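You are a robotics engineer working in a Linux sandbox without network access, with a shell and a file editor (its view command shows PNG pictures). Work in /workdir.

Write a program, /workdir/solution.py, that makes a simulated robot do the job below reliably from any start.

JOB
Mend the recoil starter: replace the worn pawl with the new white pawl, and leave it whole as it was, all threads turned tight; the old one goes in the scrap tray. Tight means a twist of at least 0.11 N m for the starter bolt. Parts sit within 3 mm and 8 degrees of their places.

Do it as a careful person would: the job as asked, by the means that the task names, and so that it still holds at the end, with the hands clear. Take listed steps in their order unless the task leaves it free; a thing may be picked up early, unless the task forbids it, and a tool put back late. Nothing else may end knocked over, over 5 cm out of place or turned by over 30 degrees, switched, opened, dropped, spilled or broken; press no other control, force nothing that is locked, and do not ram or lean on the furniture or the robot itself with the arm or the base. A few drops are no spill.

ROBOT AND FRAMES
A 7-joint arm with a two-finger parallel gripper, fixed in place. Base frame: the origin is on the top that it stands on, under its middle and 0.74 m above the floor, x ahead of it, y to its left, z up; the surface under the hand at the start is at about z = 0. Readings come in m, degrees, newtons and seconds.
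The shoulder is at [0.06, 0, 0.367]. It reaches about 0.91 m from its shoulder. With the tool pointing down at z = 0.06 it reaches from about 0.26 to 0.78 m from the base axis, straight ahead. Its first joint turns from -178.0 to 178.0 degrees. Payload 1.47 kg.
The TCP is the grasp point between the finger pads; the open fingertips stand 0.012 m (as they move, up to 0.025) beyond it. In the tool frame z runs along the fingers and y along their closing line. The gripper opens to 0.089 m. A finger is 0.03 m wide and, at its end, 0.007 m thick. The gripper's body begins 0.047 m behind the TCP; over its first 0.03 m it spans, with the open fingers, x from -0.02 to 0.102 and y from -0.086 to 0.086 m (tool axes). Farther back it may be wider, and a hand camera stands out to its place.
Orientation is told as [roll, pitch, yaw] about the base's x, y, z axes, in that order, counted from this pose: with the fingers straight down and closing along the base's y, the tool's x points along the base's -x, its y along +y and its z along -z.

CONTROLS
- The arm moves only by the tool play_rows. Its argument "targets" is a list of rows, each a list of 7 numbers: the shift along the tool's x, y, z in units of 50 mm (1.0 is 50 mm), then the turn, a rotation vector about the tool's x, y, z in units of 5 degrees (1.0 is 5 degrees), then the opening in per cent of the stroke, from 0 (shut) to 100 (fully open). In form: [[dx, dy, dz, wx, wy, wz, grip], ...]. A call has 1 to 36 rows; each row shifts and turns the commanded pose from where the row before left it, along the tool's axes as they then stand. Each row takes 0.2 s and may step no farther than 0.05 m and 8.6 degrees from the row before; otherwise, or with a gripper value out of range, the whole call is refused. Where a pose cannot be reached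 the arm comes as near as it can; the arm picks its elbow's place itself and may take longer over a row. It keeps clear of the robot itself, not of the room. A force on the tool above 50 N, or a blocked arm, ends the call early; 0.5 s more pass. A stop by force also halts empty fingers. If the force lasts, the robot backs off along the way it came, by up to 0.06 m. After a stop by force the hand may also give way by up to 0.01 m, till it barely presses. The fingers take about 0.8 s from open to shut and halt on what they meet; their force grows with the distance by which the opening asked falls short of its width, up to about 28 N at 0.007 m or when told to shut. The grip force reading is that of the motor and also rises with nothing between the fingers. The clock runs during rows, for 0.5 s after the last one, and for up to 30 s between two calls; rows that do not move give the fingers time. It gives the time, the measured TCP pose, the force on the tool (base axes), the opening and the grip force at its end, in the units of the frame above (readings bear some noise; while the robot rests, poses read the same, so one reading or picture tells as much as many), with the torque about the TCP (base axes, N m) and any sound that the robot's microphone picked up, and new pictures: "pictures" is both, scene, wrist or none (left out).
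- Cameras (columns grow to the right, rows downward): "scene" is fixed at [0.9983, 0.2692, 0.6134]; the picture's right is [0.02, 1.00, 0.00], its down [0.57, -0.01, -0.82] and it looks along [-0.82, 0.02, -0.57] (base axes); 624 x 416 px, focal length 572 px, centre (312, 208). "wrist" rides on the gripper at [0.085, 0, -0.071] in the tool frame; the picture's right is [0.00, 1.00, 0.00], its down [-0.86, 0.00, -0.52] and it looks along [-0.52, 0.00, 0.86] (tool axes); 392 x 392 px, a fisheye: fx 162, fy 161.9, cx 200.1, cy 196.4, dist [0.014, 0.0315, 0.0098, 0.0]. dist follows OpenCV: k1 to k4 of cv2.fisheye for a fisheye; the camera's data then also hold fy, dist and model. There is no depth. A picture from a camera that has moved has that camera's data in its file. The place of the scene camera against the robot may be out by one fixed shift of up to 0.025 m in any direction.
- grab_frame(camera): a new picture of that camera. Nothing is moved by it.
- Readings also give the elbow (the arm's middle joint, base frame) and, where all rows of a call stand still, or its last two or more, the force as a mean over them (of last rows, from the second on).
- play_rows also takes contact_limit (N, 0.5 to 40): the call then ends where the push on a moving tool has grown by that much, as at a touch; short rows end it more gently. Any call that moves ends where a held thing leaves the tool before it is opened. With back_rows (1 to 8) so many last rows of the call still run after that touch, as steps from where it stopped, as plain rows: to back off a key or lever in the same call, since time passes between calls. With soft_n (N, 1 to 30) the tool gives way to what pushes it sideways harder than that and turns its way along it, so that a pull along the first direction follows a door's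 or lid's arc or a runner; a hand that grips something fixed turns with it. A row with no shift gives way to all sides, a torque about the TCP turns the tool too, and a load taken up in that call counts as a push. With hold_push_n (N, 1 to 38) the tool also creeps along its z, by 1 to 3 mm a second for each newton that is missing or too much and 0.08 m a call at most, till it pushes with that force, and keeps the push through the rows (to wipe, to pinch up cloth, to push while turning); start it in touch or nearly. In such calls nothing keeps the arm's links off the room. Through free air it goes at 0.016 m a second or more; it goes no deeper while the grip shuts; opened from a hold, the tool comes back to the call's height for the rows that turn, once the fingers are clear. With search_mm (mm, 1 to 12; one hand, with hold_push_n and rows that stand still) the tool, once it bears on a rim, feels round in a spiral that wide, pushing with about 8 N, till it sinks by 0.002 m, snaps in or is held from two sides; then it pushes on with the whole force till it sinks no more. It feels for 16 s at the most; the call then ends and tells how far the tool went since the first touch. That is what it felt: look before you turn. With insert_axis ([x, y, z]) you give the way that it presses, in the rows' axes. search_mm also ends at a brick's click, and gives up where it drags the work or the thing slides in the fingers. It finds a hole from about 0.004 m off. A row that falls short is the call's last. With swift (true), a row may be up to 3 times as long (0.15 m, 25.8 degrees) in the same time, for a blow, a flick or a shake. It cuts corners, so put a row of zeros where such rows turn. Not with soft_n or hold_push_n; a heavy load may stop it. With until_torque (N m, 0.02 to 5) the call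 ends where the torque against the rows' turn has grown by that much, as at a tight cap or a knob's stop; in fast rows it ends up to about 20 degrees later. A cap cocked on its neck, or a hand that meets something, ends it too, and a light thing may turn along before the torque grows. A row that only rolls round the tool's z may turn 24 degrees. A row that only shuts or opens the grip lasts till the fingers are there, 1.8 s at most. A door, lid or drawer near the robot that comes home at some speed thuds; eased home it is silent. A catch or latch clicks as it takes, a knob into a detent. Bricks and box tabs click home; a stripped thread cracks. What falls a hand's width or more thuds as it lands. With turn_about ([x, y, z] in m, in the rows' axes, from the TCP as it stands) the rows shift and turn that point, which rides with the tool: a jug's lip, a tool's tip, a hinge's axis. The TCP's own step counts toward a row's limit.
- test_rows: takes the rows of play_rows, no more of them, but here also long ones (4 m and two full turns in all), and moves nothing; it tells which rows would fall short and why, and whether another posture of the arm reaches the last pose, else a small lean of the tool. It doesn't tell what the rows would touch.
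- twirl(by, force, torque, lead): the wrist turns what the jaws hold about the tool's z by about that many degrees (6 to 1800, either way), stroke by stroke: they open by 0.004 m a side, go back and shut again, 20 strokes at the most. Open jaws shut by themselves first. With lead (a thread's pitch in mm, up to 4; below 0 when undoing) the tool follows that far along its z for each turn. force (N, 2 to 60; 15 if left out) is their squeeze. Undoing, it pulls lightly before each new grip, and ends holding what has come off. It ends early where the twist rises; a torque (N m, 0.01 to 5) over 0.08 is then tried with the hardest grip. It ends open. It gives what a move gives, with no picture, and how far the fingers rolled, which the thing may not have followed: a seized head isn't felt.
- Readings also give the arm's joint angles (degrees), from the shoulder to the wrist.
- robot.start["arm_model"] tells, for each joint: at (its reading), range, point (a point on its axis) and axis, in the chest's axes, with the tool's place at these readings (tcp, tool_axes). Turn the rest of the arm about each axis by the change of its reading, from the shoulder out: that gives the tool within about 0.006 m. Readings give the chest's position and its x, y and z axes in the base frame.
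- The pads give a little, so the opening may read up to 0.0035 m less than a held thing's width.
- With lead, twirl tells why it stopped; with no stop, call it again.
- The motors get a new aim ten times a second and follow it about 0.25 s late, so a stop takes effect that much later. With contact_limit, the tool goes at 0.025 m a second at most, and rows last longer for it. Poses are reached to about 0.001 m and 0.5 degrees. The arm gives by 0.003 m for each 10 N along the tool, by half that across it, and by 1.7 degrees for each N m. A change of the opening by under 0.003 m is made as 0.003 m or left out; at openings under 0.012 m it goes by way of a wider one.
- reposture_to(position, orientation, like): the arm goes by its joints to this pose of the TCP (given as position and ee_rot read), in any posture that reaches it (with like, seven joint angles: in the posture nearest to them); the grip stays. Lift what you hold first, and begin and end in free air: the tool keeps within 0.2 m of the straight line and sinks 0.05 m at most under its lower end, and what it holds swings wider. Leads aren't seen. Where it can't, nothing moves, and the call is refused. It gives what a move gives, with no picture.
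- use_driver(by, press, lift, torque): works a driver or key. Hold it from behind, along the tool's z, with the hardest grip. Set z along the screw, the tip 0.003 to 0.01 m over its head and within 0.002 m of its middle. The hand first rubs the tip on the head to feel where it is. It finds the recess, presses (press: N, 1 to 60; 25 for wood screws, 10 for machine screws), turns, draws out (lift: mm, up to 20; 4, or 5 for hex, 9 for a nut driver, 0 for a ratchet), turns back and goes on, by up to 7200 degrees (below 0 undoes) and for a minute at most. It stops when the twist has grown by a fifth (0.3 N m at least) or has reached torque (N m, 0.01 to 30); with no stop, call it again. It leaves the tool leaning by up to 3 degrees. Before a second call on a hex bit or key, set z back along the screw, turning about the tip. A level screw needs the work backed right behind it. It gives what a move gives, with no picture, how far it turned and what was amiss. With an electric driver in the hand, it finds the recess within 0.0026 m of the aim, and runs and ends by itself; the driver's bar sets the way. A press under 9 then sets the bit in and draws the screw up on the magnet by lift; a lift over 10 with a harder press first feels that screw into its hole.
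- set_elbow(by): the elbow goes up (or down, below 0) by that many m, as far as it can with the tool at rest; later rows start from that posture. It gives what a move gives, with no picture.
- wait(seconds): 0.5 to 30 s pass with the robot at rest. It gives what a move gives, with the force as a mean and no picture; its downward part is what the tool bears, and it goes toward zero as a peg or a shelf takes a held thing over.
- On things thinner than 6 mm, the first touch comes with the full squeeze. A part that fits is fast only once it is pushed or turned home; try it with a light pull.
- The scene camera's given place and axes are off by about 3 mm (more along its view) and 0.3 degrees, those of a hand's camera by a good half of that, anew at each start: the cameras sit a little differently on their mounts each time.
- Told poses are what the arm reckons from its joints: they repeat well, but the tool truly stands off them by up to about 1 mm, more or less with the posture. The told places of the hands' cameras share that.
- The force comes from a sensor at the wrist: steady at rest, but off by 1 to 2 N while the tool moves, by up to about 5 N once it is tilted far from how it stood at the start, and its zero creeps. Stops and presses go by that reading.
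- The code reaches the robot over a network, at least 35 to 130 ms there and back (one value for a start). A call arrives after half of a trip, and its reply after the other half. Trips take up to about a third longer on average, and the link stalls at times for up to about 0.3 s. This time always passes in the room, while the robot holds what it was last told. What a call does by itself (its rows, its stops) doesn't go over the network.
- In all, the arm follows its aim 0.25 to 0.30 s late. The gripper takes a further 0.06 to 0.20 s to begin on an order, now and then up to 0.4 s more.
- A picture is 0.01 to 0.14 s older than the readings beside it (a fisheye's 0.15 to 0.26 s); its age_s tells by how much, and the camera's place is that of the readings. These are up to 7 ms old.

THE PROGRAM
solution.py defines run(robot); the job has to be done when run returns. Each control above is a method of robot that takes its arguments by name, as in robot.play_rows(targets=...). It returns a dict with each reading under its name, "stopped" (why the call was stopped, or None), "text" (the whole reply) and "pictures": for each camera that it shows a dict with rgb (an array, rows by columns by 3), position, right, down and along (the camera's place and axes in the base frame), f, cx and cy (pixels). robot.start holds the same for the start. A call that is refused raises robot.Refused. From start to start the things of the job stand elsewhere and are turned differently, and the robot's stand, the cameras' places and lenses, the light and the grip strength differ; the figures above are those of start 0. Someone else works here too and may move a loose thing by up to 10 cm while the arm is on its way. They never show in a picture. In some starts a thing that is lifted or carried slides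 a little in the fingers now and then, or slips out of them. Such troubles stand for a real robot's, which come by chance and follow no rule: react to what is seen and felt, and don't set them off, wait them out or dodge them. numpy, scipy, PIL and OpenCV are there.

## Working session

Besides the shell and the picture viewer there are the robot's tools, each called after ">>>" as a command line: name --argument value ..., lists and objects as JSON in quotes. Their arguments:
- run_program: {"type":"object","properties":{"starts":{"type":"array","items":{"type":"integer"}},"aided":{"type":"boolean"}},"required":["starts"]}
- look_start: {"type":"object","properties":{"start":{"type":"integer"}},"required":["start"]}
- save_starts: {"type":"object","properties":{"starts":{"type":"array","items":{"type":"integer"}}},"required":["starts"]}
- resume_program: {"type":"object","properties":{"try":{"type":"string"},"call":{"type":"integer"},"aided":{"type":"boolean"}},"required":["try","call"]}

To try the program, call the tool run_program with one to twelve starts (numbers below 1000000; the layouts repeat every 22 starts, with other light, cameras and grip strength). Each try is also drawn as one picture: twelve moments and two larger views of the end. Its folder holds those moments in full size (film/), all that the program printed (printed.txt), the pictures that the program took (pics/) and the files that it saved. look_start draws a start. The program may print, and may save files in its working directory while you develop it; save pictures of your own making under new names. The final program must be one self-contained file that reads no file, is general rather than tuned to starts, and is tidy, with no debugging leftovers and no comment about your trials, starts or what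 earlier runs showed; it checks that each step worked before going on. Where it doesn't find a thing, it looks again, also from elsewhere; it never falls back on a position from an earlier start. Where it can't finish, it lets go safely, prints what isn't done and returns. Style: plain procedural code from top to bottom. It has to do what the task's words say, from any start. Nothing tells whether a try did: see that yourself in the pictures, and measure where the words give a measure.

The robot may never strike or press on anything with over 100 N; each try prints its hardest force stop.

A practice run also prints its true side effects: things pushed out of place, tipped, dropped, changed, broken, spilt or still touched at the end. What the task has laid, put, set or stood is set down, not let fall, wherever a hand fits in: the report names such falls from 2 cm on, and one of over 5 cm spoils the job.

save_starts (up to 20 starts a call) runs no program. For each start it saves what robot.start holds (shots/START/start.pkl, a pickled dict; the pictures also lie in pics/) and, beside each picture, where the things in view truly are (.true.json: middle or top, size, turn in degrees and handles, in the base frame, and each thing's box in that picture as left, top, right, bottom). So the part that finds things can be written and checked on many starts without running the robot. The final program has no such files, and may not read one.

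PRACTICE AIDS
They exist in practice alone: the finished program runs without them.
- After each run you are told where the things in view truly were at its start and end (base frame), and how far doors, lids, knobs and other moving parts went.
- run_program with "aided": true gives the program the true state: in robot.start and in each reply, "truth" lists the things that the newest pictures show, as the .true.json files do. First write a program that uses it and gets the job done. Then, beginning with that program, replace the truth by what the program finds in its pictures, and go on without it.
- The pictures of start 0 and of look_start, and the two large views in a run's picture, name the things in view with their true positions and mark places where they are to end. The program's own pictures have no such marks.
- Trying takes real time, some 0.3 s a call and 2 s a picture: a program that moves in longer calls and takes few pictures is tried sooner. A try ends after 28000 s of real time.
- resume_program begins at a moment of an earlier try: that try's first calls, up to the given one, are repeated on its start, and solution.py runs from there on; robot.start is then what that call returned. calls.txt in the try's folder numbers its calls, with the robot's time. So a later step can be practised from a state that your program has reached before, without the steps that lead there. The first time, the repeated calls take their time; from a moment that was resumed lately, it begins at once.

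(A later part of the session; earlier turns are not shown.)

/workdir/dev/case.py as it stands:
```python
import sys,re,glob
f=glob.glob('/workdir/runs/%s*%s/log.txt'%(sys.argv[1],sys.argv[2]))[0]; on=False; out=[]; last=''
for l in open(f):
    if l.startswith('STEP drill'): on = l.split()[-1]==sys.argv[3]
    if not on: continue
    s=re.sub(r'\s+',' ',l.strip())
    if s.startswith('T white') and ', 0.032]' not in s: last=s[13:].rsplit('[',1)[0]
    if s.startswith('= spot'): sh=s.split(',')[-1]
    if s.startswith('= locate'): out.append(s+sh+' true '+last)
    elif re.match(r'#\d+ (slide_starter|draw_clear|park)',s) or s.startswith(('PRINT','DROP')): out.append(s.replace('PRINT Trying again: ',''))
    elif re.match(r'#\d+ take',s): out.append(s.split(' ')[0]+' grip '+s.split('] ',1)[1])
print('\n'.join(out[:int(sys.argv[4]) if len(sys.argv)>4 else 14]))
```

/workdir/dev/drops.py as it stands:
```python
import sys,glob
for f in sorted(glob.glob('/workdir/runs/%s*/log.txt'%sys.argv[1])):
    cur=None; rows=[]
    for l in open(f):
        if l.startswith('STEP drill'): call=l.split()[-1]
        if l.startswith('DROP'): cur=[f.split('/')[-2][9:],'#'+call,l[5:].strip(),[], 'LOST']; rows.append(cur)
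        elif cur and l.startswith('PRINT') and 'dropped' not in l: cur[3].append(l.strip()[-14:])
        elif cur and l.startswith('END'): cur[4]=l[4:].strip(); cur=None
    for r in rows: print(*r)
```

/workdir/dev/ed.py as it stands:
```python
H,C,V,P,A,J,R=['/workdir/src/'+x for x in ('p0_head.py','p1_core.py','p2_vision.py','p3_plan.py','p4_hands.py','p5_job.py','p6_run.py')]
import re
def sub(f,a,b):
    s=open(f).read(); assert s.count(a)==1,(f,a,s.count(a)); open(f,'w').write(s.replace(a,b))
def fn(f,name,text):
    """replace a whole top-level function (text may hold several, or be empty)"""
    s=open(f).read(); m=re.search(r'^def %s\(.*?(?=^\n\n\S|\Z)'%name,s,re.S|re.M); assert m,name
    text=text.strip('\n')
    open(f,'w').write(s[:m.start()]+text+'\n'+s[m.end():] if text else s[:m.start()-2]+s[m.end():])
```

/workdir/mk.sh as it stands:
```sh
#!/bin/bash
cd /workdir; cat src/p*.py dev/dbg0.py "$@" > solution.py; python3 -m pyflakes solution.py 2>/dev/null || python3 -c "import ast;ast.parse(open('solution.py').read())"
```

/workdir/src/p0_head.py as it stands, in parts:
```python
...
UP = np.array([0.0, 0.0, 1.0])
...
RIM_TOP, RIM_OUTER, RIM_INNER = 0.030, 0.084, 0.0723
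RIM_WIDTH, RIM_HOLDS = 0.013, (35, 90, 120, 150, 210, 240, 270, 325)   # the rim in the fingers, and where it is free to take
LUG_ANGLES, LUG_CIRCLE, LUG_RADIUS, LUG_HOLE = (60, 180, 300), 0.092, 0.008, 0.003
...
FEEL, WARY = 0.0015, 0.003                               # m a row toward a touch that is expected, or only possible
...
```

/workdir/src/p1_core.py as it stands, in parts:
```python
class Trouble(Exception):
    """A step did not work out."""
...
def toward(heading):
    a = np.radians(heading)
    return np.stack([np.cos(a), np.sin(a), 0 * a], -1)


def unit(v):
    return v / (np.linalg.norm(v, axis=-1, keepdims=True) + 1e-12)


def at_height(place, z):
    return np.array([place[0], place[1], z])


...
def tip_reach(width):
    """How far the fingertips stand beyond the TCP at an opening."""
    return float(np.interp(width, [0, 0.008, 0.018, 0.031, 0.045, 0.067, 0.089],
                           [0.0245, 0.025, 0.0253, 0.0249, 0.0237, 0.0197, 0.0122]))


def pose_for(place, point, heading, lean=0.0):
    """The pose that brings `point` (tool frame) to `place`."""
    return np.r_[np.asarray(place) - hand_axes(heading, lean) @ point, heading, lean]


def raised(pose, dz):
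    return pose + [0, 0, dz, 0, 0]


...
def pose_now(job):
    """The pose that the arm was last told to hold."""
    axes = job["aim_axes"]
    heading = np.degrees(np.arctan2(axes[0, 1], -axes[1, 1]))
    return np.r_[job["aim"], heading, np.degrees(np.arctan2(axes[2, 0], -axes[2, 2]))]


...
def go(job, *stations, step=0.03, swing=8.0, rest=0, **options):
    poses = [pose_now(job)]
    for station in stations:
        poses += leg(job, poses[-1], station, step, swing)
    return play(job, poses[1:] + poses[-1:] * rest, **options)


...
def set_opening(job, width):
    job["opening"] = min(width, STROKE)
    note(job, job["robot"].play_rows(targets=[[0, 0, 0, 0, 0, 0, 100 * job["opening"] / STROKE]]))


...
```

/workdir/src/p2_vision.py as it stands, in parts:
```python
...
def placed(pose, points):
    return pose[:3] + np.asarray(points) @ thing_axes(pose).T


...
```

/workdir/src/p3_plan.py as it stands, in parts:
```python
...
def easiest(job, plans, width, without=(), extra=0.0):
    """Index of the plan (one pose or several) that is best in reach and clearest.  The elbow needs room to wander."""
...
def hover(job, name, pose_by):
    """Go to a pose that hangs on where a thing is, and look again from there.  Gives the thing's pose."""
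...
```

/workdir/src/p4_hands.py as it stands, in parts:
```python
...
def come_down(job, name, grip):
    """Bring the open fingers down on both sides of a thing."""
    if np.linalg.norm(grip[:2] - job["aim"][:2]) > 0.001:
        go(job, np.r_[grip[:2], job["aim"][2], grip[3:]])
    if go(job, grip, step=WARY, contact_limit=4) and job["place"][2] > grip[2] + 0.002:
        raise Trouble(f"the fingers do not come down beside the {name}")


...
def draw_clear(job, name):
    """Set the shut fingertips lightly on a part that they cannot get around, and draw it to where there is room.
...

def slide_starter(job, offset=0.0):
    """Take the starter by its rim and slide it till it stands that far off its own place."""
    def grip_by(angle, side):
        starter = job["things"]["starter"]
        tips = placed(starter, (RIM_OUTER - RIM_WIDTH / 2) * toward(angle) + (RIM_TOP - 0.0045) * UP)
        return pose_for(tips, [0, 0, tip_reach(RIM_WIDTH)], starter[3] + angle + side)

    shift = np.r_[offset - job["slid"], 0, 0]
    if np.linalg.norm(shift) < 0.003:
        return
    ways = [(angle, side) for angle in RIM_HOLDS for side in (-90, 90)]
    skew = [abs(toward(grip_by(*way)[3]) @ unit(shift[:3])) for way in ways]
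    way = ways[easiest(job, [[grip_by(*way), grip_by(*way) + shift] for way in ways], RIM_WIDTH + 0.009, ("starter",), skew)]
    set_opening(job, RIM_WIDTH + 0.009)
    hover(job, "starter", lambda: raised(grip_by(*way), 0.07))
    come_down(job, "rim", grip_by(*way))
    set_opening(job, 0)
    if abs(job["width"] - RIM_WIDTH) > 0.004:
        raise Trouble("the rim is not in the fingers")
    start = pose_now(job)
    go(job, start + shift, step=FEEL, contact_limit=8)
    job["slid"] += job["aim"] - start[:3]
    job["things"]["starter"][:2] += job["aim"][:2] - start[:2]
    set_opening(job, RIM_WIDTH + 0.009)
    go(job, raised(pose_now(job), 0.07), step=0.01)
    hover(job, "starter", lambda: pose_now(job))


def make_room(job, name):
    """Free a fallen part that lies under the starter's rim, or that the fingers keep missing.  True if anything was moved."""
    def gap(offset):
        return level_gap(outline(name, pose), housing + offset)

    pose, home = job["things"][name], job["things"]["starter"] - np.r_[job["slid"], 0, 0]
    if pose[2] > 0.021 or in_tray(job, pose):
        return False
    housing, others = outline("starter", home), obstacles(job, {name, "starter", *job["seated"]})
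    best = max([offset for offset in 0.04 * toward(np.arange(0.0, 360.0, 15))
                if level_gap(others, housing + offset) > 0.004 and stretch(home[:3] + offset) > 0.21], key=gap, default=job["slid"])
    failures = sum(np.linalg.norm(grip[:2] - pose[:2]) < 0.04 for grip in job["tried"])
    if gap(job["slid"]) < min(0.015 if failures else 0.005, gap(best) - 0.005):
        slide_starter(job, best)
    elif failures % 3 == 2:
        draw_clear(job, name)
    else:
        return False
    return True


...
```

>>> run_program --starts '[2671,2662,2668,2678,2681,2683]' --aided true

```text
start 2671: the program ran to its end; ended at 896 s after 450 calls; force stops 0; side effects: none; picture: runs/093_start2671/film.png
truly, at the start (base frame, m): recoil starter middle [0.028, -0.239, 0.031], turned -97.0 degrees; white pawl middle [0.099, -0.68, 0.011], turned 111.0 degrees; guide plate middle [0.029, -0.231, 0.051], turned -97.0 degrees; brake washer middle [0.029, -0.231, 0.059], turned -97.0 degrees; starter bolt middle [0.029, -0.231, 0.057], turned -97.0 degrees; worn pawl middle [0.037, -0.262, 0.032], turned -97.0 degrees; scrap top [0.1, -0.51, 0.004], turned 1.0 degrees; pawl block middle [0.016, -0.615, 0.008], turned -91.0 degrees; scrap tray middle [0.1, -0.51, 0.015], turned 1.0 degrees
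truly, at the end (base frame, m): recoil starter middle [0.028, -0.239, 0.031], turned -97.0 degrees; white pawl middle [-0.016, -0.449, 0.011], turned -174.0 degrees; guide plate middle [0.029, -0.231, 0.051], turned -97.0 degrees; brake washer middle [0.029, -0.231, 0.059], turned -97.0 degrees; starter bolt middle [0.029, -0.231, 0.057], turned -97.0 degrees; scrap top [0.1, -0.51, 0.004], turned 1.0 degrees; scrap tray middle [0.1, -0.51, 0.015], turned 1.0 degrees; pawl block middle [0.016, -0.615, 0.008], turned -91.0 degrees; starter leaflet middle [0.333, -0.37, 0.133], turned -97.0 degrees
[0, 0, 0, 1, 1, 0, 0, 0]

start 2662: the program ran to its end; ended at 1696 s after 720 calls; force stops 0; side effects: none; picture: runs/093_start2662/film.png
truly, at the start (base frame, m): recoil starter middle [0.244, 0.237, 0.031], turned 45.0 degrees; white pawl middle [0.332, 0.476, 0.011], turned 60.0 degrees; guide plate middle [0.238, 0.231, 0.051], turned 45.0 degrees; brake washer middle [0.238, 0.231, 0.059], turned 45.0 degrees; starter bolt middle [0.238, 0.231, 0.057], turned 45.0 degrees; worn pawl middle [0.25, 0.26, 0.032], turned 45.0 degrees; scrap top [0.435, 0.513, 0.004], turned 36.0 degrees; starter leaflet middle [0.116, 0.506, 0.133], turned 37.0 degrees; length of timber middle [-0.251, 0.217, 0.019], turned 123.0 degrees
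truly, at the end (base frame, m): recoil starter middle [0.253, 0.279, 0.031], turned 38.0 degrees; white pawl middle [0.317, 0.303, 0.011], turned 18.0 degrees; guide plate middle [0.246, 0.274, 0.051], turned 38.0 degrees; brake washer middle [0.246, 0.274, 0.059], turned 38.0 degrees; starter bolt middle [0.246, 0.274, 0.057], turned 38.0 degrees; worn pawl middle [0.262, 0.302, 0.032], turned 38.0 degrees; scrap top [0.435, 0.513, 0.004], turned 36.0 degrees; starter leaflet middle [0.116, 0.506, 0.133], turned 37.0 degrees; pawl block middle [0.492, 0.382, 0.008], turned 36.0 degrees; scrap tray middle [0.435, 0.513, 0.015], turned 36.0 degrees
CRASH KeyError('lost')

start 2668: the program ran to its end; ended at 1809 s after 732 calls; force stops 0; side effects: none; picture: runs/093_start2668/film.png
truly, at the start (base frame, m): recoil starter middle [0.295, 0.364, 0.031], turned -8.0 degrees; white pawl middle [0.602, 0.495, 0.011], turned 87.0 degrees; guide plate middle [0.287, 0.366, 0.051], turned -8.0 degrees; brake washer middle [0.287, 0.366, 0.059], turned -8.0 degrees; starter bolt middle [0.287, 0.366, 0.057], turned -8.0 degrees; worn pawl middle [0.317, 0.373, 0.032], turned -8.0 degrees; scrap top [0.445, 0.586, 0.004], turned 37.0 degrees; starter leaflet middle [0.007, 0.49, 0.133], turned 32.0 degrees; pawl block middle [0.504, 0.456, 0.008], turned 37.0 degrees; scrap tray middle [0.445, 0.586, 0.015], turned 37.0 degrees
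truly, at the end (base frame, m): recoil starter middle [0.298, 0.375, 0.031], turned -8.0 degrees; white pawl middle [0.259, 0.369, 0.032], turned 172.0 degrees; white pawl middle [0.383, 0.349, 0.019], turned 84.0 degrees; guide plate middle [0.29, 0.377, 0.051], turned -8.0 degrees; brake washer middle [0.29, 0.377, 0.059], turned -8.0 degrees; starter bolt middle [0.29, 0.377, 0.057], turned -8.0 degrees; worn pawl middle [0.32, 0.384, 0.032], turned -8.0 degrees; scrap top [0.445, 0.586, 0.004], turned 37.0 degrees; starter leaflet middle [0.007, 0.49, 0.133], turned 32.0 degrees; length of timber middle [-0.237, 0.279, 0.019], turned 124.0 degrees
CRASH KeyError('lost')

start 2678: the program ran to its end; ended at 1006 s after 491 calls; force stops 0; side effects: none; picture: runs/093_start2678/film.png
truly, at the start (base frame, m): recoil starter middle [0.253, -0.161, 0.031], turned -80.0 degrees; white pawl middle [0.41, -0.34, 0.011], turned 152.0 degrees; guide plate middle [0.252, -0.152, 0.051], turned -80.0 degrees; brake washer middle [0.252, -0.152, 0.059], turned -80.0 degrees; starter bolt middle [0.252, -0.152, 0.057], turned -80.0 degrees; worn pawl middle [0.269, -0.179, 0.032], turned -80.0 degrees; scrap top [0.592, -0.328, 0.004], turned -45.0 degrees; pawl block middle [0.472, -0.406, 0.008], turned -45.0 degrees; scrap tray middle [0.592, -0.328, 0.015], turned -45.0 degrees; starter leaflet middle [0.545, 0.039, 0.133], turned -53.0 degrees
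truly, at the end (base frame, m): recoil starter middle [0.253, -0.158, 0.031], turned -80.0 degrees; white pawl middle [0.345, -0.32, 0.011], turned -108.0 degrees; guide plate middle [0.252, -0.15, 0.051], turned -80.0 degrees; brake washer middle [0.252, -0.15, 0.059], turned -80.0 degrees; starter bolt middle [0.252, -0.15, 0.057], turned -80.0 degrees; worn pawl middle [0.269, -0.177, 0.032], turned -80.0 degrees; scrap top [0.592, -0.328, 0.004], turned -45.0 degrees; pawl block middle [0.472, -0.406, 0.008], turned -45.0 degrees; scrap tray middle [0.592, -0.328, 0.015], turned -45.0 degrees; starter leaflet middle [0.545, 0.039, 0.133], turned -53.0 degrees
[0, 0, 0, 0, 0, 0, 0, 0]

start 2681: the program ran to its end; ended at 2419 s after 1073 calls; force stops 0; side effects: none; picture: runs/093_start2681/film.png
truly, at the start (base frame, m): recoil starter middle [0.251, -0.116, 0.031], turned -51.0 degrees; white pawl middle [0.106, -0.294, 0.011], turned -124.0 degrees; guide plate middle [0.246, -0.109, 0.051], turned -51.0 degrees; brake washer middle [0.246, -0.109, 0.059], turned -51.0 degrees; starter bolt middle [0.246, -0.109, 0.057], turned -51.0 degrees; scrap top [0.419, -0.28, 0.004], turned -56.0 degrees; starter leaflet middle [0.421, 0.041, 0.133], turned -56.0 degrees; scrap tray middle [0.419, -0.28, 0.015], turned -56.0 degrees
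truly, at the end (base frame, m): recoil starter middle [0.264, -0.095, 0.031], turned -48.0 degrees; white pawl middle [0.279, -0.166, 0.011], turned 139.0 degrees; guide plate middle [0.258, -0.089, 0.051], turned -48.0 degrees; brake washer middle [0.258, -0.089, 0.059], turned -48.0 degrees; starter bolt middle [0.258, -0.089, 0.057], turned -48.0 degrees; scrap top [0.42, -0.28, 0.004], turned -56.0 degrees; starter leaflet middle [0.421, 0.041, 0.133], turned -56.0 degrees; scrap tray middle [0.42, -0.28, 0.015], turned -56.0 degrees; pawl block middle [0.287, -0.334, 0.008], turned -55.0 degrees
CRASH KeyError('lost')

start 2683: the program ran to its end; ended at 1707 s after 847 calls; force stops 0; side effects: none; picture: runs/093_start2683/film.png
truly, at the start (base frame, m): recoil starter middle [0.228, -0.152, 0.031], turned -48.0 degrees; white pawl middle [0.259, -0.308, 0.011], turned 146.0 degrees; guide plate middle [0.223, -0.146, 0.051], turned -48.0 degrees; brake washer middle [0.223, -0.146, 0.059], turned -48.0 degrees; starter bolt middle [0.223, -0.146, 0.057], turned -48.0 degrees; scrap top [0.456, -0.31, 0.004], turned -48.0 degrees; pawl block middle [0.332, -0.382, 0.008], turned -48.0 degrees; scrap tray middle [0.456, -0.31, 0.015], turned -48.0 degrees; starter leaflet middle [0.424, 0.034, 0.133], turned -60.0 degrees
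truly, at the end (base frame, m): recoil starter middle [0.249, -0.127, 0.031], turned -45.0 degrees; white pawl middle [0.201, -0.291, 0.006], turned 145.0 degrees; guide plate middle [0.243, -0.121, 0.051], turned -45.0 degrees; brake washer middle [0.243, -0.121, 0.059], turned -45.0 degrees; starter bolt middle [0.243, -0.121, 0.057], turned -45.0 degrees; worn pawl middle [0.272, -0.133, 0.032], turned -45.0 degrees; scrap top [0.456, -0.31, 0.004], turned -48.0 degrees; pawl block middle [0.332, -0.382, 0.008], turned -48.0 degrees; scrap tray middle [0.456, -0.31, 0.015], turned -48.0 degrees; starter leaflet middle [0.424, 0.034, 0.133], turned -60.0 degrees
[0, 0, 0, 1, 0, 7, 0, 1]
```

```bash
cd /workdir && cp keep/v8.py solution.py; python3 dev/drops.py 093 | grep -v "\[\] True" | cut -c1-250; grep -n "T recoil\|slide_starter \[\|^DROP" runs/093_start2683/log.txt | cut -c1-70 | uniq -f1
```

```text
2662 #34 r 0.108 -> 0.103 z 0.005 tilt 90 ['eside the pawl'] True 1
2662 #149 r 0.098 -> 0.100 z 0.005 tilt 90 ['om the fingers'] True 1
2662 #249 r 0.113 -> 0.088 z 0.011 tilt 180 ['eside the pawl', 'eside the pawl', 'not to be seen', 'not to be seen', 'not to be seen'] LOST
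2668 #35 r 0.104 -> 0.094 z 0.005 tilt 90 ['eside the pawl', 'eside the pawl'] True 2
2668 #192 r 0.099 -> 0.097 z 0.019 tilt 92 ['not to be seen', 'not to be seen', 's out of reach', 's out of reach', 'not to be seen'] LOST
2671 #167 r 0.114 -> 0.138 z 0.006 tilt 90 ['in the fingers'] True 1
2671 #243 r 0.109 -> 0.125 z 0.005 tilt 90 ['om the fingers'] True 1
2681 #33 r 0.108 -> 0.104 z 0.006 tilt 90 ['eside the pawl'] True 1
2681 #132 r 0.101 -> 0.113 z 0.033 tilt 90 ['om the fingers'] True 1
2681 #219 r 0.108 -> 0.178 z 0.006 tilt 90 ['in the fingers'] True 1
2681 #306 r 0.100 -> 0.136 z 0.005 tilt 90 ['eside the pawl', 'eside the pawl'] True 2
2681 #447 r 0.108 -> 0.085 z 0.011 tilt 180 ['eside the pawl', 'eside the pawl', 'eside the pawl', 'not to be seen', 'not to be seen', 'eside the pawl', 'not to be seen'] LOST
2683 #180 r 0.105 -> 0.130 z 0.005 tilt 90 ['eside the pawl'] True 1
2683 #319 r 0.095 -> 0.096 z 0.006 tilt 90 ['eside the pawl', 'eside the pawl', 'eside the pawl', 'eside the pawl', 'eside the pawl', 'eside the pawl', 'eside the pawl'] True 7
2683 #728 r 0.111 -> 0.093 z 0.006 tilt 90 ['eside the pawl'] True 1
23:    T recoil starter [0.228, -0.152, 0.031] -48.0 0 [0.0, 0.061]
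53:DROP r 0.100 -> 0.108 z 0.011 tilt 180
107:    T recoil starter [0.228, -0.152, 0.031] -48.0 0 [0.0, 0.061]
131:DROP r 0.095 -> 0.165 z 0.005 tilt 90
184:    T recoil starter [0.228, -0.152, 0.031] -48.0 0 [0.0, 0.061]
210:DROP r 0.113 -> 0.158 z 0.005 tilt 90
261:    T recoil starter [0.228, -0.152, 0.031] -48.0 0 [0.0, 0.061]
285:DROP r 0.105 -> 0.130 z 0.005 tilt 90
342:#231 slide_starter [-0.0104 -0.0386  0.    ]
396:    T recoil starter [0.228, -0.155, 0.031] -48.0 0 [0.0, 0.061]
423:DROP r 0.105 -> 0.112 z 0.011 tilt 180
476:    T recoil starter [0.228, -0.155, 0.031] -48.0 0 [0.0, 0.061]
499:DROP r 0.095 -> 0.096 z 0.006 tilt 90
523:#349 slide_starter [0.02   0.0346 0.    ]
996:    T recoil starter [0.245, -0.135, 0.031] -46.0 0 [0.0, 0.061]
1016:    T recoil starter [0.245, -0.137, 0.031] -46.0 0 [0.0, 0.061]
1035:DROP r 0.114 -> 0.146 z 0.005 tilt 90
1089:    T recoil starter [0.245, -0.137, 0.031] -46.0 0 [0.0, 0.061]
1108:    T recoil starter [0.242, -0.141, 0.031] -45.0 0 [0.0, 0.061]
1127:DROP r 0.111 -> 0.093 z 0.006 tilt 90
1151:#759 slide_starter [0.02   0.0346 0.    ]
1211:#798 slide_starter [0.0104 0.0386 0.    ]
1265:    T recoil starter [0.248, -0.126, 0.031] -45.0 0 [0.0, 0.061]
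1286:    T recoil starter [0.249, -0.127, 0.031] -45.0 0 [0.0, 0.061]
```

```bash
cd /workdir && python3 dev/case.py 093 2683 319 9;  sed -n '524,537p;998,1012p' runs/093_start2683/log.txt | grep "play\[8\]\|= hover\|set_op" | cut -c1-215; python3 dev/case.py 093 2662 249 12; python3 dev/case.py 093 2681 447 12; sed -n 1,12p dev/strip.py
```

```text
#324 grip [ 0.3695 -0.4655 0.0251 305.0058 0. ] 0.0120
DROP r 0.095 -> 0.096 z 0.006 tilt 90
dropped
= locate [ 0.242 -0.2371 0.0055 312.7392 90. ] 0.7069) true [0.246, -0.242, 0.006] 42.0 90 
#349 slide_starter [0.02 0.0346 0. ]
= locate [ 0.2432 -0.238 0.0068 312.7089 90. ] 0.7515) true [0.246, -0.242, 0.006] 42.0 90 
#378 grip [ 0.2451 -0.2397 0.0286 312.5293 -28. ] 0.0360
the fingers do not come down beside the pawl
= locate [ 0.243 -0.2372 0.0056 312.5351 90. ] 0.7731) true [0.246, -0.242, 0.006] 42.0 90 
    #350 set_opening 732.7 [0.2325, -0.343, 0.1288] [67.8  0. ] err [ 0.3 -0.4 -0.2] F [-0.1, 0.9, -0.3] M -0.02 w 0.0216 q [-96, 9, 31, 147, -10, 26, -124] 
   = hover [  0.223   -0.1485   0.0008 312.2204   0.    ]
    #357 set_opening 747.6 [0.2806, -0.0969, 0.0526] [-47.8   0. ] err [ 0.1 -0.4  1.2] F [-0.8, 1.7, 5.2] M -0.04 w 0.0145 q [-23, 11, -5, 172, -17, -3, 36] 
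    #358 play[8] 749.0 [0.2819, -0.0931, 0.0529] [-47.8   0. ] err [-0.1  0.5  1.6] F [0.1, 3.0, 6.7] M -0.08 w 0.0145 q [-22, 11, -5, 172, -16, -3, 36] stopped in row 4: the force on the tool changed by as much as 
    #359 set_opening 750.9 [0.282, -0.0932, 0.0529] [-47.8   0. ] err [-0.   0.4  1.6] F [-0.3, 0.5, -0.6] M -0.01 w 0.0223 q [-22, 11, -5, 172, -16, -3, 36] 
    #659 set_opening 1330.6 [0.2014, -0.2886, 0.0504] [55.1 -0. ] err [-0.2  0.1  0.2] F [0.7, 0.7, -0.7] M -0.01 w 0.0216 q [-64, 17, 0, 158, -1, 5, -118] 
   = hover [  0.2385  -0.1287  -0.0007 314.5446   0.    ]
    #664 set_opening 1341.9 [0.2516, -0.2059, 0.0526] [ 9.5 -0. ] err [ 0.3 -0.8  1.6] F [-1.1, 0.0, 5.2] M 0.01 w 0.0145 q [-53, 14, 3, 165, -12, 2, -48] 
    #665 play[8] 1343.2 [0.2513, -0.2064, 0.0526] [ 9.5 -0. ] err [ 0.3 -0.6  1.6] F [-1.2, -1.3, 2.5] M -0.02 w 0.0145 q [-54, 14, 3, 165, -12, 2, -48] stopped in row 4: the force on the tool changed by as much as 
    #666 set_opening 1344.7 [0.2513, -0.2063, 0.0525] [ 9.5 -0. ] err [ 0.3 -0.5  1.5] F [0.3, 0.6, -0.9] M -0.01 w 0.0221 q [-54, 14, 3, 165, -12, 2, -48] 
#255 grip [ 0.4112 0.3238 0.0251 387.7527 0. ] 0.0120
DROP r 0.113 -> 0.088 z 0.011 tilt 180
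dropped
= locate [ 0.2924 0.3029 0.0055 210.8819 180. ] 0.5749) true [0.293, 0.303, 0.011] 30.0 180 
#283 grip [ 0.2924 0.3029 0.0382 480.8819 0. ] 0.0070
the fingers do not come down beside the pawl
= locate [ 0.2924 0.303 0.0059 209.449 180. ] 0.5331) true [0.293, 0.303, 0.011] 30.0 180 
#297 grip [ 0.2924 0.303 0.0386 479.449 0. ] 0.0070
the fingers do not come down beside the pawl
= locate [ 0.2918 0.3024 0.0045 211.0783 180. ] 0.5890) true [0.293, 0.303, 0.011] 30.0 180 
#308 draw_clear pawl
the pawl is not to be seen
#454 grip [ 0.1875 -0.2452 0.0251 328.422 0. ] 0.0120
DROP r 0.108 -> 0.085 z 0.011 tilt 180
dropped
= locate [ 0.2774 -0.1651 0.0074 332.2162 180. ] 0.6131) true [0.278, -0.164, 0.011] 152.0 180 
#489 grip [ 0.2723 -0.1877 0.0401 632.2162 0. ] 0.0070
the fingers do not come down beside the pawl
= locate [ 0.2774 -0.1646 0.0071 331.6668 180. ] 0.6121) true [0.278, -0.164, 0.011] 152.0 180 
#516 grip [ 0.272 -0.1872 0.0398 631.6668 0. ] 0.0070
the fingers do not come down beside the pawl
= locate [ 0.279 -0.1651 0.0087 327.3751 0. ] 0.5073) true [0.278, -0.164, 0.011] 152.0 180 
#527 draw_clear pawl
= locate [ 0.2775 -0.166 0.0062 320.0152 180. ] 0.5031) true [0.279, -0.166, 0.011] 139.0 180 
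import sys,glob
from PIL import Image, ImageDraw
d=glob.glob('/workdir/runs/%s'%sys.argv[1])[0]; lo,n=int(sys.argv[2]),int(sys.argv[3]); st=int(sys.argv[4]) if len(sys.argv)>4 else 1
f=sorted(glob.glob(d+'/pics/*wrist.png'), key=lambda s:int(s.split('/')[-1].split('_')[0]))
f=[x for x in f if int(x.split('/')[-1].split('_')[0])>=lo][::st][:n]
W=392; c=min(4,len(f)); im=Image.new('RGB',(W*c,W*((len(f)+c-1)//c)))
for i,k in enumerate(f):
    a=Image.open(k).convert('RGB'); ImageDraw.Draw(a).text((5,5),k.split('/')[-1],fill=(255,255,0)); im.paste(a,((i%c)*W,(i//c)*W))
im.save('/tmp/m.png')
```

View /workdir/runs/093_start2681/film.png

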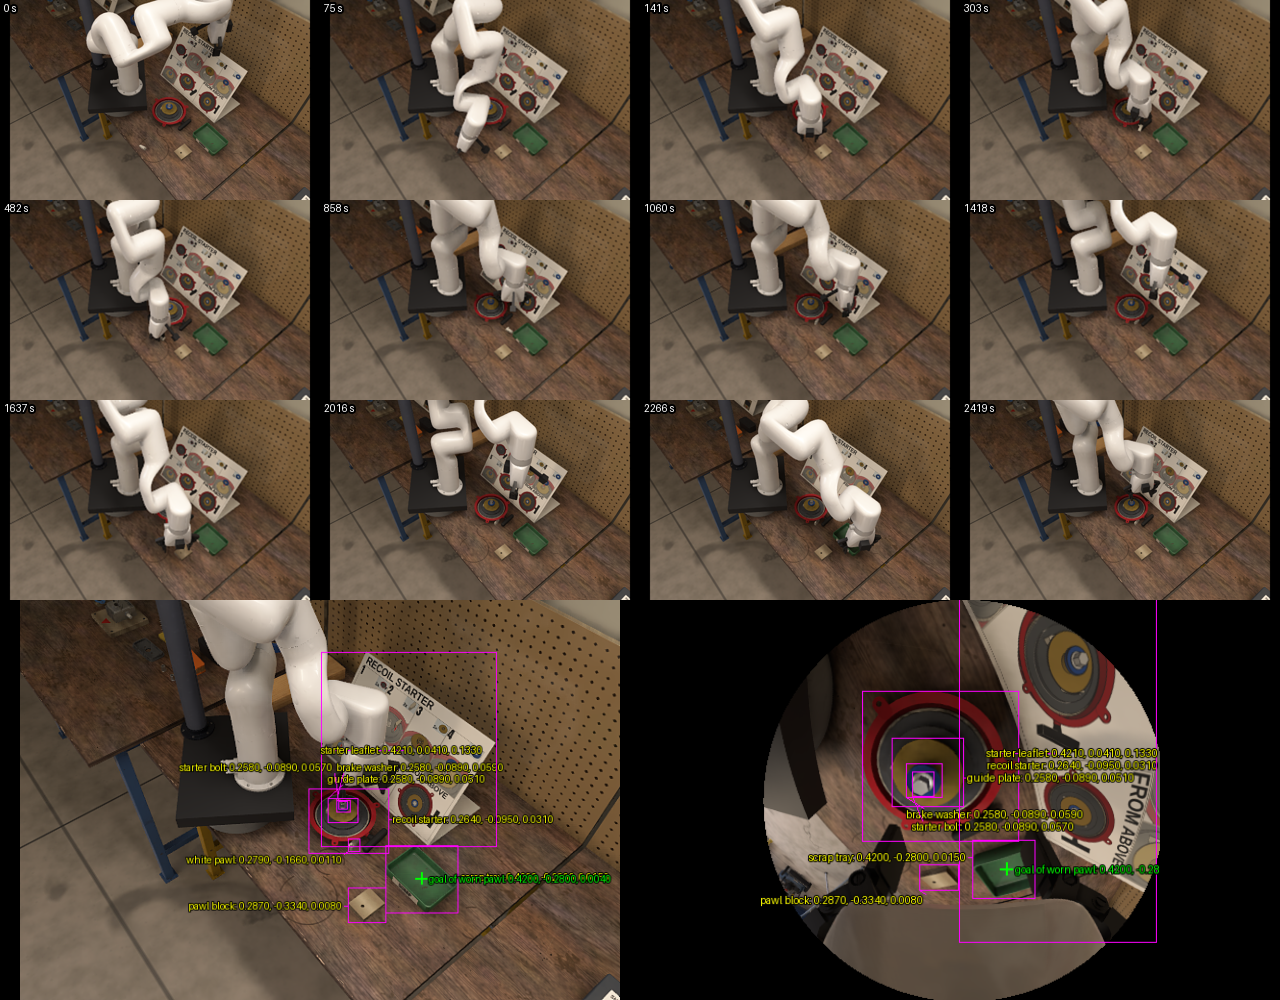

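```bash
cd /workdir && python3 - <<'E'
exec(open('/workdir/dev/ed.py').read())
fn(A,'slide_starter','''def slide_starter(job, offset=0.0):
    """Take the starter by its rim and slide it till it stands that far off its own place."""
    def grip_by(angle, side):
        tips = placed(things["starter"], (RIM_OUTER - RIM_WIDTH / 2) * toward(angle) + (RIM_TOP - 0.0045) * UP)
        return pose_for(tips, [0, 0, tip_reach(RIM_WIDTH)], things["starter"][3] + angle + side)

    things, shift = job["things"], np.r_[offset - job["slid"], 0, 0]
    if np.linalg.norm(shift) < 0.005:
        return
    ways = [(angle, side) for angle in RIM_HOLDS for side in (-90, 90)]
    skew = [abs(toward(grip_by(*way)[3]) @ unit(shift[:3])) for way in ways]
    way = ways[easiest(job, [[grip_by(*way), grip_by(*way) + shift] for way in ways], RIM_WIDTH + 0.009, ("starter",), skew)]
    set_opening(job, RIM_WIDTH + 0.009)
    before = hover(job, "starter", lambda: raised(grip_by(*way), 0.07))
    come_down(job, "rim", grip_by(*way))
    set_opening(job, 0)
    if abs(job["width"] - RIM_WIDTH) > 0.004:
        raise Trouble("the rim is not in the fingers")
    start = raised(pose_now(job), 0.003)
    go(job, start, step=0.001)
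    go(job, start + shift, step=FEEL, contact_limit=10)
    go(job, raised(pose_now(job), -0.002), step=0.0005)
    set_opening(job, RIM_WIDTH + 0.009)
    things["starter"] = before + np.r_[job["aim"][:2] - start[:2], 0, 0, 0]
    go(job, raised(pose_now(job), 0.07), step=0.01)
    job["slid"] += at_height(hover(job, "starter", lambda: pose_now(job)) - before, 0)
    if np.linalg.norm(offset - job["slid"]) > 0.005:
        raise Trouble("the starter does not slide all the way")
''')
sub(A,'''    if gap(job["slid"]) < min(0.015 if failures else 0.005, gap(best) - 0.005):
        slide_starter(job, best)
    elif failures % 3 == 2:
        draw_clear(job, name)
''','''    if failures % 3 == 2:
        draw_clear(job, name)
    elif gap(job["slid"]) < min(0.015 if failures else 0.005, gap(best) - 0.003):
        job["tried"].append(pose)
        slide_starter(job, best)
''')
sub(H,'RIM_WIDTH, RIM_HOLDS = 0.013,','RIM_WIDTH, RIM_HOLDS = 0.014,')
E
./mk.sh dev/e25.py; ./ck | tail -1
```

```text
smoke ok
```

>>> run_program --starts '[2683,2641,2687,2690,2693,2698]' --aided true

```text
start 2683: the program ran to its end; ended at 1336 s after 664 calls; force stops 0; side effects: st housing is still touched; picture: runs/094_start2683/film.png
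truly, at the start (base frame, m): recoil starter middle [0.228, -0.152, 0.031], turned -48.0 degrees; white pawl middle [0.259, -0.308, 0.011], turned 146.0 degrees; guide plate middle [0.223, -0.146, 0.051], turned -48.0 degrees; brake washer middle [0.223, -0.146, 0.059], turned -48.0 degrees; starter bolt middle [0.223, -0.146, 0.057], turned -48.0 degrees; scrap top [0.456, -0.31, 0.004], turned -48.0 degrees; pawl block middle [0.332, -0.382, 0.008], turned -48.0 degrees; scrap tray middle [0.456, -0.31, 0.015], turned -48.0 degrees; starter leaflet middle [0.424, 0.034, 0.133], turned -60.0 degrees
truly, at the end (base frame, m): recoil starter middle [0.225, -0.149, 0.031], turned -56.0 degrees; white pawl middle [0.311, -0.176, 0.005], turned 162.0 degrees; guide plate middle [0.221, -0.142, 0.051], turned -56.0 degrees; brake washer middle [0.221, -0.142, 0.059], turned -56.0 degrees; starter bolt middle [0.221, -0.142, 0.057], turned -56.0 degrees; worn pawl middle [0.246, -0.16, 0.032], turned -55.0 degrees; scrap top [0.456, -0.31, 0.004], turned -48.0 degrees; pawl block middle [0.332, -0.382, 0.008], turned -48.0 degrees; scrap tray middle [0.456, -0.31, 0.015], turned -48.0 degrees; starter leaflet middle [0.424, 0.034, 0.133], turned -60.0 degrees
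[0, 1, 1, 13]

start 2641: the program ran to its end; ended at 1151 s after 542 calls; force stops 0; side effects: none; picture: runs/094_start2641/film.png
truly, at the start (base frame, m): recoil starter middle [0.483, 0.21, 0.031], turned 112.0 degrees; white pawl middle [0.283, 0.196, 0.011], turned 94.0 degrees; guide plate middle [0.486, 0.203, 0.051], turned 112.0 degrees; brake washer middle [0.486, 0.203, 0.059], turned 112.0 degrees; starter bolt middle [0.486, 0.203, 0.057], turned 112.0 degrees; worn pawl middle [0.464, 0.225, 0.032], turned 112.0 degrees; scrap top [0.211, 0.287, 0.004], turned -28.0 degrees; scrap tray middle [0.211, 0.287, 0.015], turned -28.0 degrees; pawl block middle [0.079, 0.278, 0.008], turned 177.0 degrees; starter leaflet middle [0.471, -0.056, 0.133], turned 175.0 degrees
truly, at the end (base frame, m): recoil starter middle [0.484, 0.211, 0.031], turned 118.0 degrees; white pawl middle [0.511, 0.185, 0.032], turned -59.0 degrees; white pawl middle [0.604, 0.278, 0.006], turned 28.0 degrees; guide plate middle [0.487, 0.204, 0.051], turned 118.0 degrees; brake washer middle [0.487, 0.204, 0.059], turned 118.0 degrees; starter bolt middle [0.487, 0.204, 0.057], turned 118.0 degrees; worn pawl middle [0.463, 0.225, 0.032], turned 116.0 degrees; scrap top [0.211, 0.287, 0.004], turned -28.0 degrees; starter leaflet middle [0.471, -0.056, 0.133], turned 175.0 degrees; scrap tray middle [0.211, 0.287, 0.015], turned -28.0 degrees; length of timber middle [0.765, -0.053, 0.019], turned -96.0 degrees
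[0, 0, 0, 0, 0, 0, 0, 0]

start 2687: the program ran to its end; ended at 1676 s after 768 calls; force stops 0; side effects: none; picture: runs/094_start2687/film.png
truly, at the start (base frame, m): recoil starter middle [0.409, 0.254, 0.031], turned 164.0 degrees; white pawl middle [0.37, 0.124, 0.011], turned 69.0 degrees; guide plate middle [0.417, 0.251, 0.051], turned 164.0 degrees; brake washer middle [0.417, 0.251, 0.059], turned 164.0 degrees; starter bolt middle [0.417, 0.251, 0.057], turned 164.0 degrees; worn pawl middle [0.386, 0.248, 0.032], turned 164.0 degrees; scrap top [0.182, 0.207, 0.004], turned 88.0 degrees; starter leaflet middle [0.39, -0.128, 0.133], turned 160.0 degrees; length of timber middle [0.758, -0.081, 0.019], turned -96.0 degrees; scrap tray middle [0.182, 0.207, 0.015], turned 88.0 degrees
truly, at the end (base frame, m): recoil starter middle [0.411, 0.253, 0.031], turned 165.0 degrees; white pawl middle [0.449, 0.254, 0.032], turned -13.0 degrees; white pawl middle [0.663, 0.258, 0.006], turned 39.0 degrees; guide plate middle [0.418, 0.251, 0.051], turned 165.0 degrees; brake washer middle [0.418, 0.251, 0.059], turned 165.0 degrees; starter bolt middle [0.418, 0.251, 0.057], turned 165.0 degrees; scrap top [0.182, 0.207, 0.004], turned 88.0 degrees; length of timber middle [0.758, -0.081, 0.019], turned -96.0 degrees; pleated filter middle [1.072, 0.06, 0.014], turned 174.0 degrees
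[2, 1, 1, 0, 0, 0, 2, 0]

start 2690: the program ran to its end; ended at 1032 s after 437 calls; force stops 0; side effects: none; picture: runs/094_start2690/film.png
truly, at the start (base frame, m): recoil starter middle [0.295, 0.364, 0.031], turned -8.0 degrees; white pawl middle [0.256, 0.358, 0.032], turned 172.0 degrees; white pawl middle [0.602, 0.495, 0.011], turned 87.0 degrees; guide plate middle [0.287, 0.366, 0.051], turned -8.0 degrees; brake washer middle [0.287, 0.366, 0.059], turned -8.0 degrees; starter bolt middle [0.287, 0.366, 0.057], turned -8.0 degrees; scrap top [0.445, 0.586, 0.004], turned 37.0 degrees
truly, at the end (base frame, m): recoil starter middle [0.295, 0.364, 0.031], turned -8.0 degrees; white pawl middle [0.256, 0.358, 0.032], turned 172.0 degrees; white pawl middle [0.372, 0.324, 0.018], turned 124.0 degrees; guide plate middle [0.287, 0.366, 0.051], turned -8.0 degrees; brake washer middle [0.287, 0.366, 0.059], turned -8.0 degrees; starter bolt middle [0.287, 0.366, 0.057], turned -8.0 degrees; scrap top [0.445, 0.586, 0.004], turned 37.0 degrees; starter leaflet middle [0.007, 0.49, 0.133], turned 32.0 degrees; length of timber middle [-0.237, 0.279, 0.019], turned 124.0 degrees
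CRASH KeyError('lost')

start 2693: the program ran to its end; ended at 1495 s after 696 calls; force stops 0; side effects: none; picture: runs/094_start2693/film.png
truly, at the start (base frame, m): recoil starter middle [0.028, -0.239, 0.031], turned -97.0 degrees; white pawl middle [0.098, -0.68, 0.011], turned 111.0 degrees; guide plate middle [0.029, -0.231, 0.051], turned -97.0 degrees; brake washer middle [0.029, -0.231, 0.059], turned -97.0 degrees; starter bolt middle [0.029, -0.231, 0.057], turned -97.0 degrees; scrap top [0.099, -0.51, 0.004], turned 1.0 degrees
truly, at the end (base frame, m): recoil starter middle [0.028, -0.241, 0.031], turned -97.0 degrees; white pawl middle [-0.017, -0.452, 0.006], turned 155.0 degrees; guide plate middle [0.029, -0.233, 0.051], turned -97.0 degrees; brake washer middle [0.029, -0.233, 0.059], turned -97.0 degrees; starter bolt middle [0.029, -0.233, 0.057], turned -97.0 degrees; worn pawl middle [0.038, -0.263, 0.032], turned -97.0 degrees; scrap top [0.099, -0.51, 0.004], turned 1.0 degrees; scrap tray middle [0.099, -0.51, 0.015], turned 1.0 degrees; pawl block middle [0.016, -0.615, 0.008], turned -91.0 degrees; starter leaflet middle [0.333, -0.37, 0.133], turned -97.0 degrees
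[0, 0, 0, 0, 0, 0, 0, 0]

start 2698: the program ran to its end; ended at 1346 s after 671 calls; force stops 0; side effects: none; picture: runs/094_start2698/film.png
truly, at the start (base frame, m): recoil starter middle [0.313, 0.152, 0.031], turned 84.0 degrees; white pawl middle [0.32, 0.114, 0.032], turned -96.0 degrees; white pawl middle [0.473, 0.03, 0.011], turned -176.0 degrees; guide plate middle [0.312, 0.144, 0.051], turned 84.0 degrees; brake washer middle [0.312, 0.144, 0.059], turned 84.0 degrees; starter bolt middle [0.312, 0.144, 0.057], turned 84.0 degrees; scrap top [0.625, 0.277, 0.004], turned 8.0 degrees; pawl block middle [0.615, 0.134, 0.008], turned 8.0 degrees
truly, at the end (base frame, m): recoil starter middle [0.312, 0.153, 0.031], turned 89.0 degrees; white pawl middle [0.505, 0.092, 0.006], turned -154.0 degrees; guide plate middle [0.312, 0.145, 0.051], turned 89.0 degrees; brake washer middle [0.312, 0.145, 0.059], turned 89.0 degrees; starter bolt middle [0.312, 0.145, 0.057], turned 89.0 degrees; worn pawl middle [0.301, 0.174, 0.032], turned 88.0 degrees; scrap top [0.625, 0.277, 0.004], turned 8.0 degrees; pawl block middle [0.615, 0.134, 0.008], turned 8.0 degrees; scrap tray middle [0.625, 0.277, 0.015], turned 8.0 degrees; starter leaflet middle [0.317, 0.483, 0.133], turned 10.0 degrees
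[1, 3, 0, 0, 0, 0, 1, 0]
```

```bash
cd /workdir && cp keep/v8.py solution.py; python3 dev/drops.py 094 | wc -l; grep -h "PRINT" runs/094_*/log.txt | sort | uniq -c; grep -c "come_down rim" runs/094_*/log.txt; python3 dev/drops.py 094 | grep -v "True" | cut -c1-60;  python3 dev/drops.py 094 | awk '$6<0.1' | cut -c1-48,200- ; c=$(python3 dev/drops.py 094 | grep False | cut -d'#' -f2 | cut -d' ' -f1); python3 dev/case.py 094 2683 $c 40 | grep -v "^the\|= locate"
```

```text
38
     38 PRINT Trying again: dropped
     18 PRINT Trying again: the fingers do not come down beside the pawl
      2 PRINT Trying again: the pawl is not in the fingers
      4 PRINT Trying again: the pawl is not to be seen
      2 PRINT Trying again: the pawl slipped from the fingers
      7 PRINT Trying again: the starter does not slide all the way
runs/094_start2641/log.txt:8
runs/094_start2683/log.txt:6
runs/094_start2687/log.txt:4
runs/094_start2690/log.txt:0
runs/094_start2693/log.txt:4
runs/094_start2698/log.txt:7
2683 #290 r 0.105 -> 0.098 z 0.005 tilt 90 ['eside the pawl'
2690 #81 r 0.096 -> 0.094 z 0.018 tilt 92 ['not to be seen',
2641 #131 r 0.107 -> 0.099 z 0.006 tilt 90 [] Tr
2641 #210 r 0.095 -> 0.098 z 0.005 tilt 90 [] Tr
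2683 #290 r 0.105 -> 0.098 z 0.005 tilt 90 ['esipawl', 'eside the pawl', 'eside the pawl', 'eside the pawl', 'eside the pawl'] False 13
2687 #130 r 0.112 -> 0.092 z 0.011 tilt 180 ['de
2687 #432 r 0.104 -> 0.083 z 0.011 tilt 180 ['no
2690 #81 r 0.096 -> 0.094 z 0.018 tilt 92 ['not 
2693 #30 r 0.103 -> 0.087 z 0.007 tilt 33 [] Tru
2693 #462 r 0.104 -> 0.088 z 0.005 tilt 90 [] Tr
#297 grip [ 0.2016 -0.2962 0.0281 326.4635 -15. ] 0.0120
DROP r 0.105 -> 0.098 z 0.005 tilt 90
dropped
#332 grip [ 0.3214 -0.1837 0.0251 342.3382 0. ] 0.0120
#351 grip [ 0.3215 -0.1834 0.0251 342.1508 0. ] 0.0120
#362 draw_clear pawl
#385 grip [ 0.3215 -0.1833 0.0251 342.2799 0. ] 0.0120
#405 grip [ 0.3135 -0.1786 0.0286 432.0658 -28. ] 0.0360
#416 draw_clear pawl
#440 grip [ 0.3105 -0.1826 0.0286 431.9496 28. ] 0.0360
#459 grip [ 0.3107 -0.183 0.0286 432.4424 28. ] 0.0360
#474 draw_clear pawl
#497 grip [ 0.3104 -0.1833 0.0286 432.3442 28. ] 0.0360
#516 grip [ 0.3209 -0.1837 0.0251 343.1852 0. ] 0.0120
#527 draw_clear pawl
#549 grip [ 0.3112 -0.178 0.0286 432.7202 -28. ] 0.0360
#569 grip [ 0.312 -0.1746 0.0245 432.5876 0. ] 0.0360
```

```bash
cd /workdir && grep -h -B13 "does not slide" runs/094_*/log.txt | grep "play\[10\]" | cut -c1-235; echo; grep -h -B16 -m1 "does not slide" runs/094_start2698/log.txt | cut -c1-140
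```

```text
    #123 play[10] 240.3 [0.289, -0.0781, 0.0549] [-47.8  -0. ] err [-0.1  0.1  0.6] F [-0.2, 0.9, -0.7] M -0.01 w 0.0 q [-19, 10, -5, 172, -19, -2, 42] stopped in row 13: the held thing left the tool; the commanded pose is
    #183 play[10] 361.7 [0.232, -0.2128, 0.0551] [-1.4  0. ] err [ 0.6 -0.6  1.2] F [-0.3, 0.8, -0.2] M -0.01 w 0.0 q [-50, 12, 0, 167, 4, 1, -52] stopped in row 18: the held thing left the tool; the commanded pose is
    #240 play[10] 470.5 [0.2971, -0.0845, 0.0546] [-54.6   0. ] err [ 0.1 -0.1  0.2] F [0.3, 0.8, -0.1] M -0.01 w 0.0 q [-20, 11, -2, 171, -12, -1, 44] stopped in row 15: the held thing left the tool; the commanded pose is
    #167 play[10] 353.6 [0.3446, 0.3068, 0.0563] [38.5  0. ] err [-0.4  1.4 -0.2] F [-0.9, -0.3, -0.1] M 0.0 w 0.0 q [33, 26, 12, 138, -18, 17, 22] stopped in row 19: the held thing left the tool; the commanded pose is
    #426 play[10] 871.3 [0.3583, 0.1926, 0.0551] [-42.1  -0. ] err [-0.5  0.3  0.9] F [0.0, -0.3, 0.7] M -0.01 w 0.0 q [39, 19, -4, 151, 8, 10, 69] stopped in row 20: the held thing left the tool; the commanded pose is
    #587 play[10] 1198.8 [0.3749, 0.1864, 0.0551] [-42.4   0. ] err [0.2 0.1 0.3] F [-0.4, -0.1, -0.4] M -0.01 w 0.0 q [30, 20, 1, 149, -2, 11, 74] stopped in row 17: the held thing left the tool; the commanded pose is
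    #602 play[10] 1221.4 [0.3652, 0.2012, 0.0552] [-39.   0.] err [0.3 0.3 0.9] F [-0.3, -0.3, 0.0] M -0.02 w 0.0 q [32, 20, 1, 149, -2, 11, 74] stopped in row 14: the held thing left the tool; the commanded pose is

    #419 set_opening 853.6 [0.5123, 0.0903, 0.0519] [26.1  0. ] err [ 0.2  0.2 -0.2] F [-0.3, -0.1, 0.5] M -0.01 w 0.0239 q [31, 32, -17, 12
#419 hover starter <lambda>
    #420 play 857.4 [0.3455, 0.1681, 0.1205] [-42.   0.] err [-0.1  0.2 -0.1] F [-0.2, -0.7, 0.3] M -0.01 w 0.0239 q [65, 2, -34, 158, 2, 21
REPOSTURE [ 65.   2. -34. 158.   2.  21.  71.] [ 43.   1. -12. 158.   0.  21.  72.] None dev xy 1 z -0..0
   = hover [ 0.2946  0.1111  0.0005 82.8705  0.    ]
#422 come_down rim [  0.3463   0.1682   0.0511 317.8705   0.    ]
    #423 play[4] 864.2 [0.3455, 0.1683, 0.0513] [-42.1  -0. ] err [-0.7  0.1  0.2] F [-0.9, 0.1, 2.2] M -0.02 w 0.0239 q [36, 18, -3, 156, 8
    #424 set_opening 865.4 [0.3464, 0.1683, 0.0533] [-42.1  -0. ] err [0.2 0.1 2.2] F [-0.7, -1.8, 8.2] M 0.04 w 0.0141 q [36, 18, -4, 156, 
    #425 play 866.8 [0.3451, 0.1672, 0.0533] [-42.1  -0. ] err [-0.9 -0.8 -0.8] F [0.4, 0.0, -2.4] M 0.03 w 0.0141 q [36, 17, -4, 156, 8, 7,
    #426 play[10] 871.3 [0.3583, 0.1926, 0.0551] [-42.1  -0. ] err [-0.5  0.3  0.9] F [0.0, -0.3, 0.7] M -0.01 w 0.0 q [39, 19, -4, 151, 8, 
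    #427 play 872.9 [0.3583, 0.1927, 0.055] [-42.1  -0. ] err [-0.4  0.3  2.7] F [-1.8, -0.9, 6.1] M -0.02 w 0.0 q [39, 19, -4, 151, 8, 10, 
    #428 set_opening 874.5 [0.3582, 0.1926, 0.0549] [-42.1  -0. ] err [-0.5  0.2  2.6] F [0.0, 0.1, 0.1] M -0.02 w 0.0228 q [39, 19, -4, 151
    #429 play 876.7 [0.3579, 0.1923, 0.1235] [-42.1  -0. ] err [-0.7 -0.1  1. ] F [0.0, -0.5, -0.3] M -0.01 w 0.0228 q [42, 4, -8, 153, 2, 2
#429 hover starter <lambda>
    #430 play 877.6 [0.3579, 0.1923, 0.1232] [-42.1  -0. ] err [-0.7 -0.1  0.7] F [-0.1, -0.6, -0.3] M -0.01 w 0.0228 q [42, 4, -8, 153, 2, 
   = hover [ 0.3054  0.1338  0.0002 83.2279  0.    ]
PRINT Trying again: the starter does not slide all the way
```

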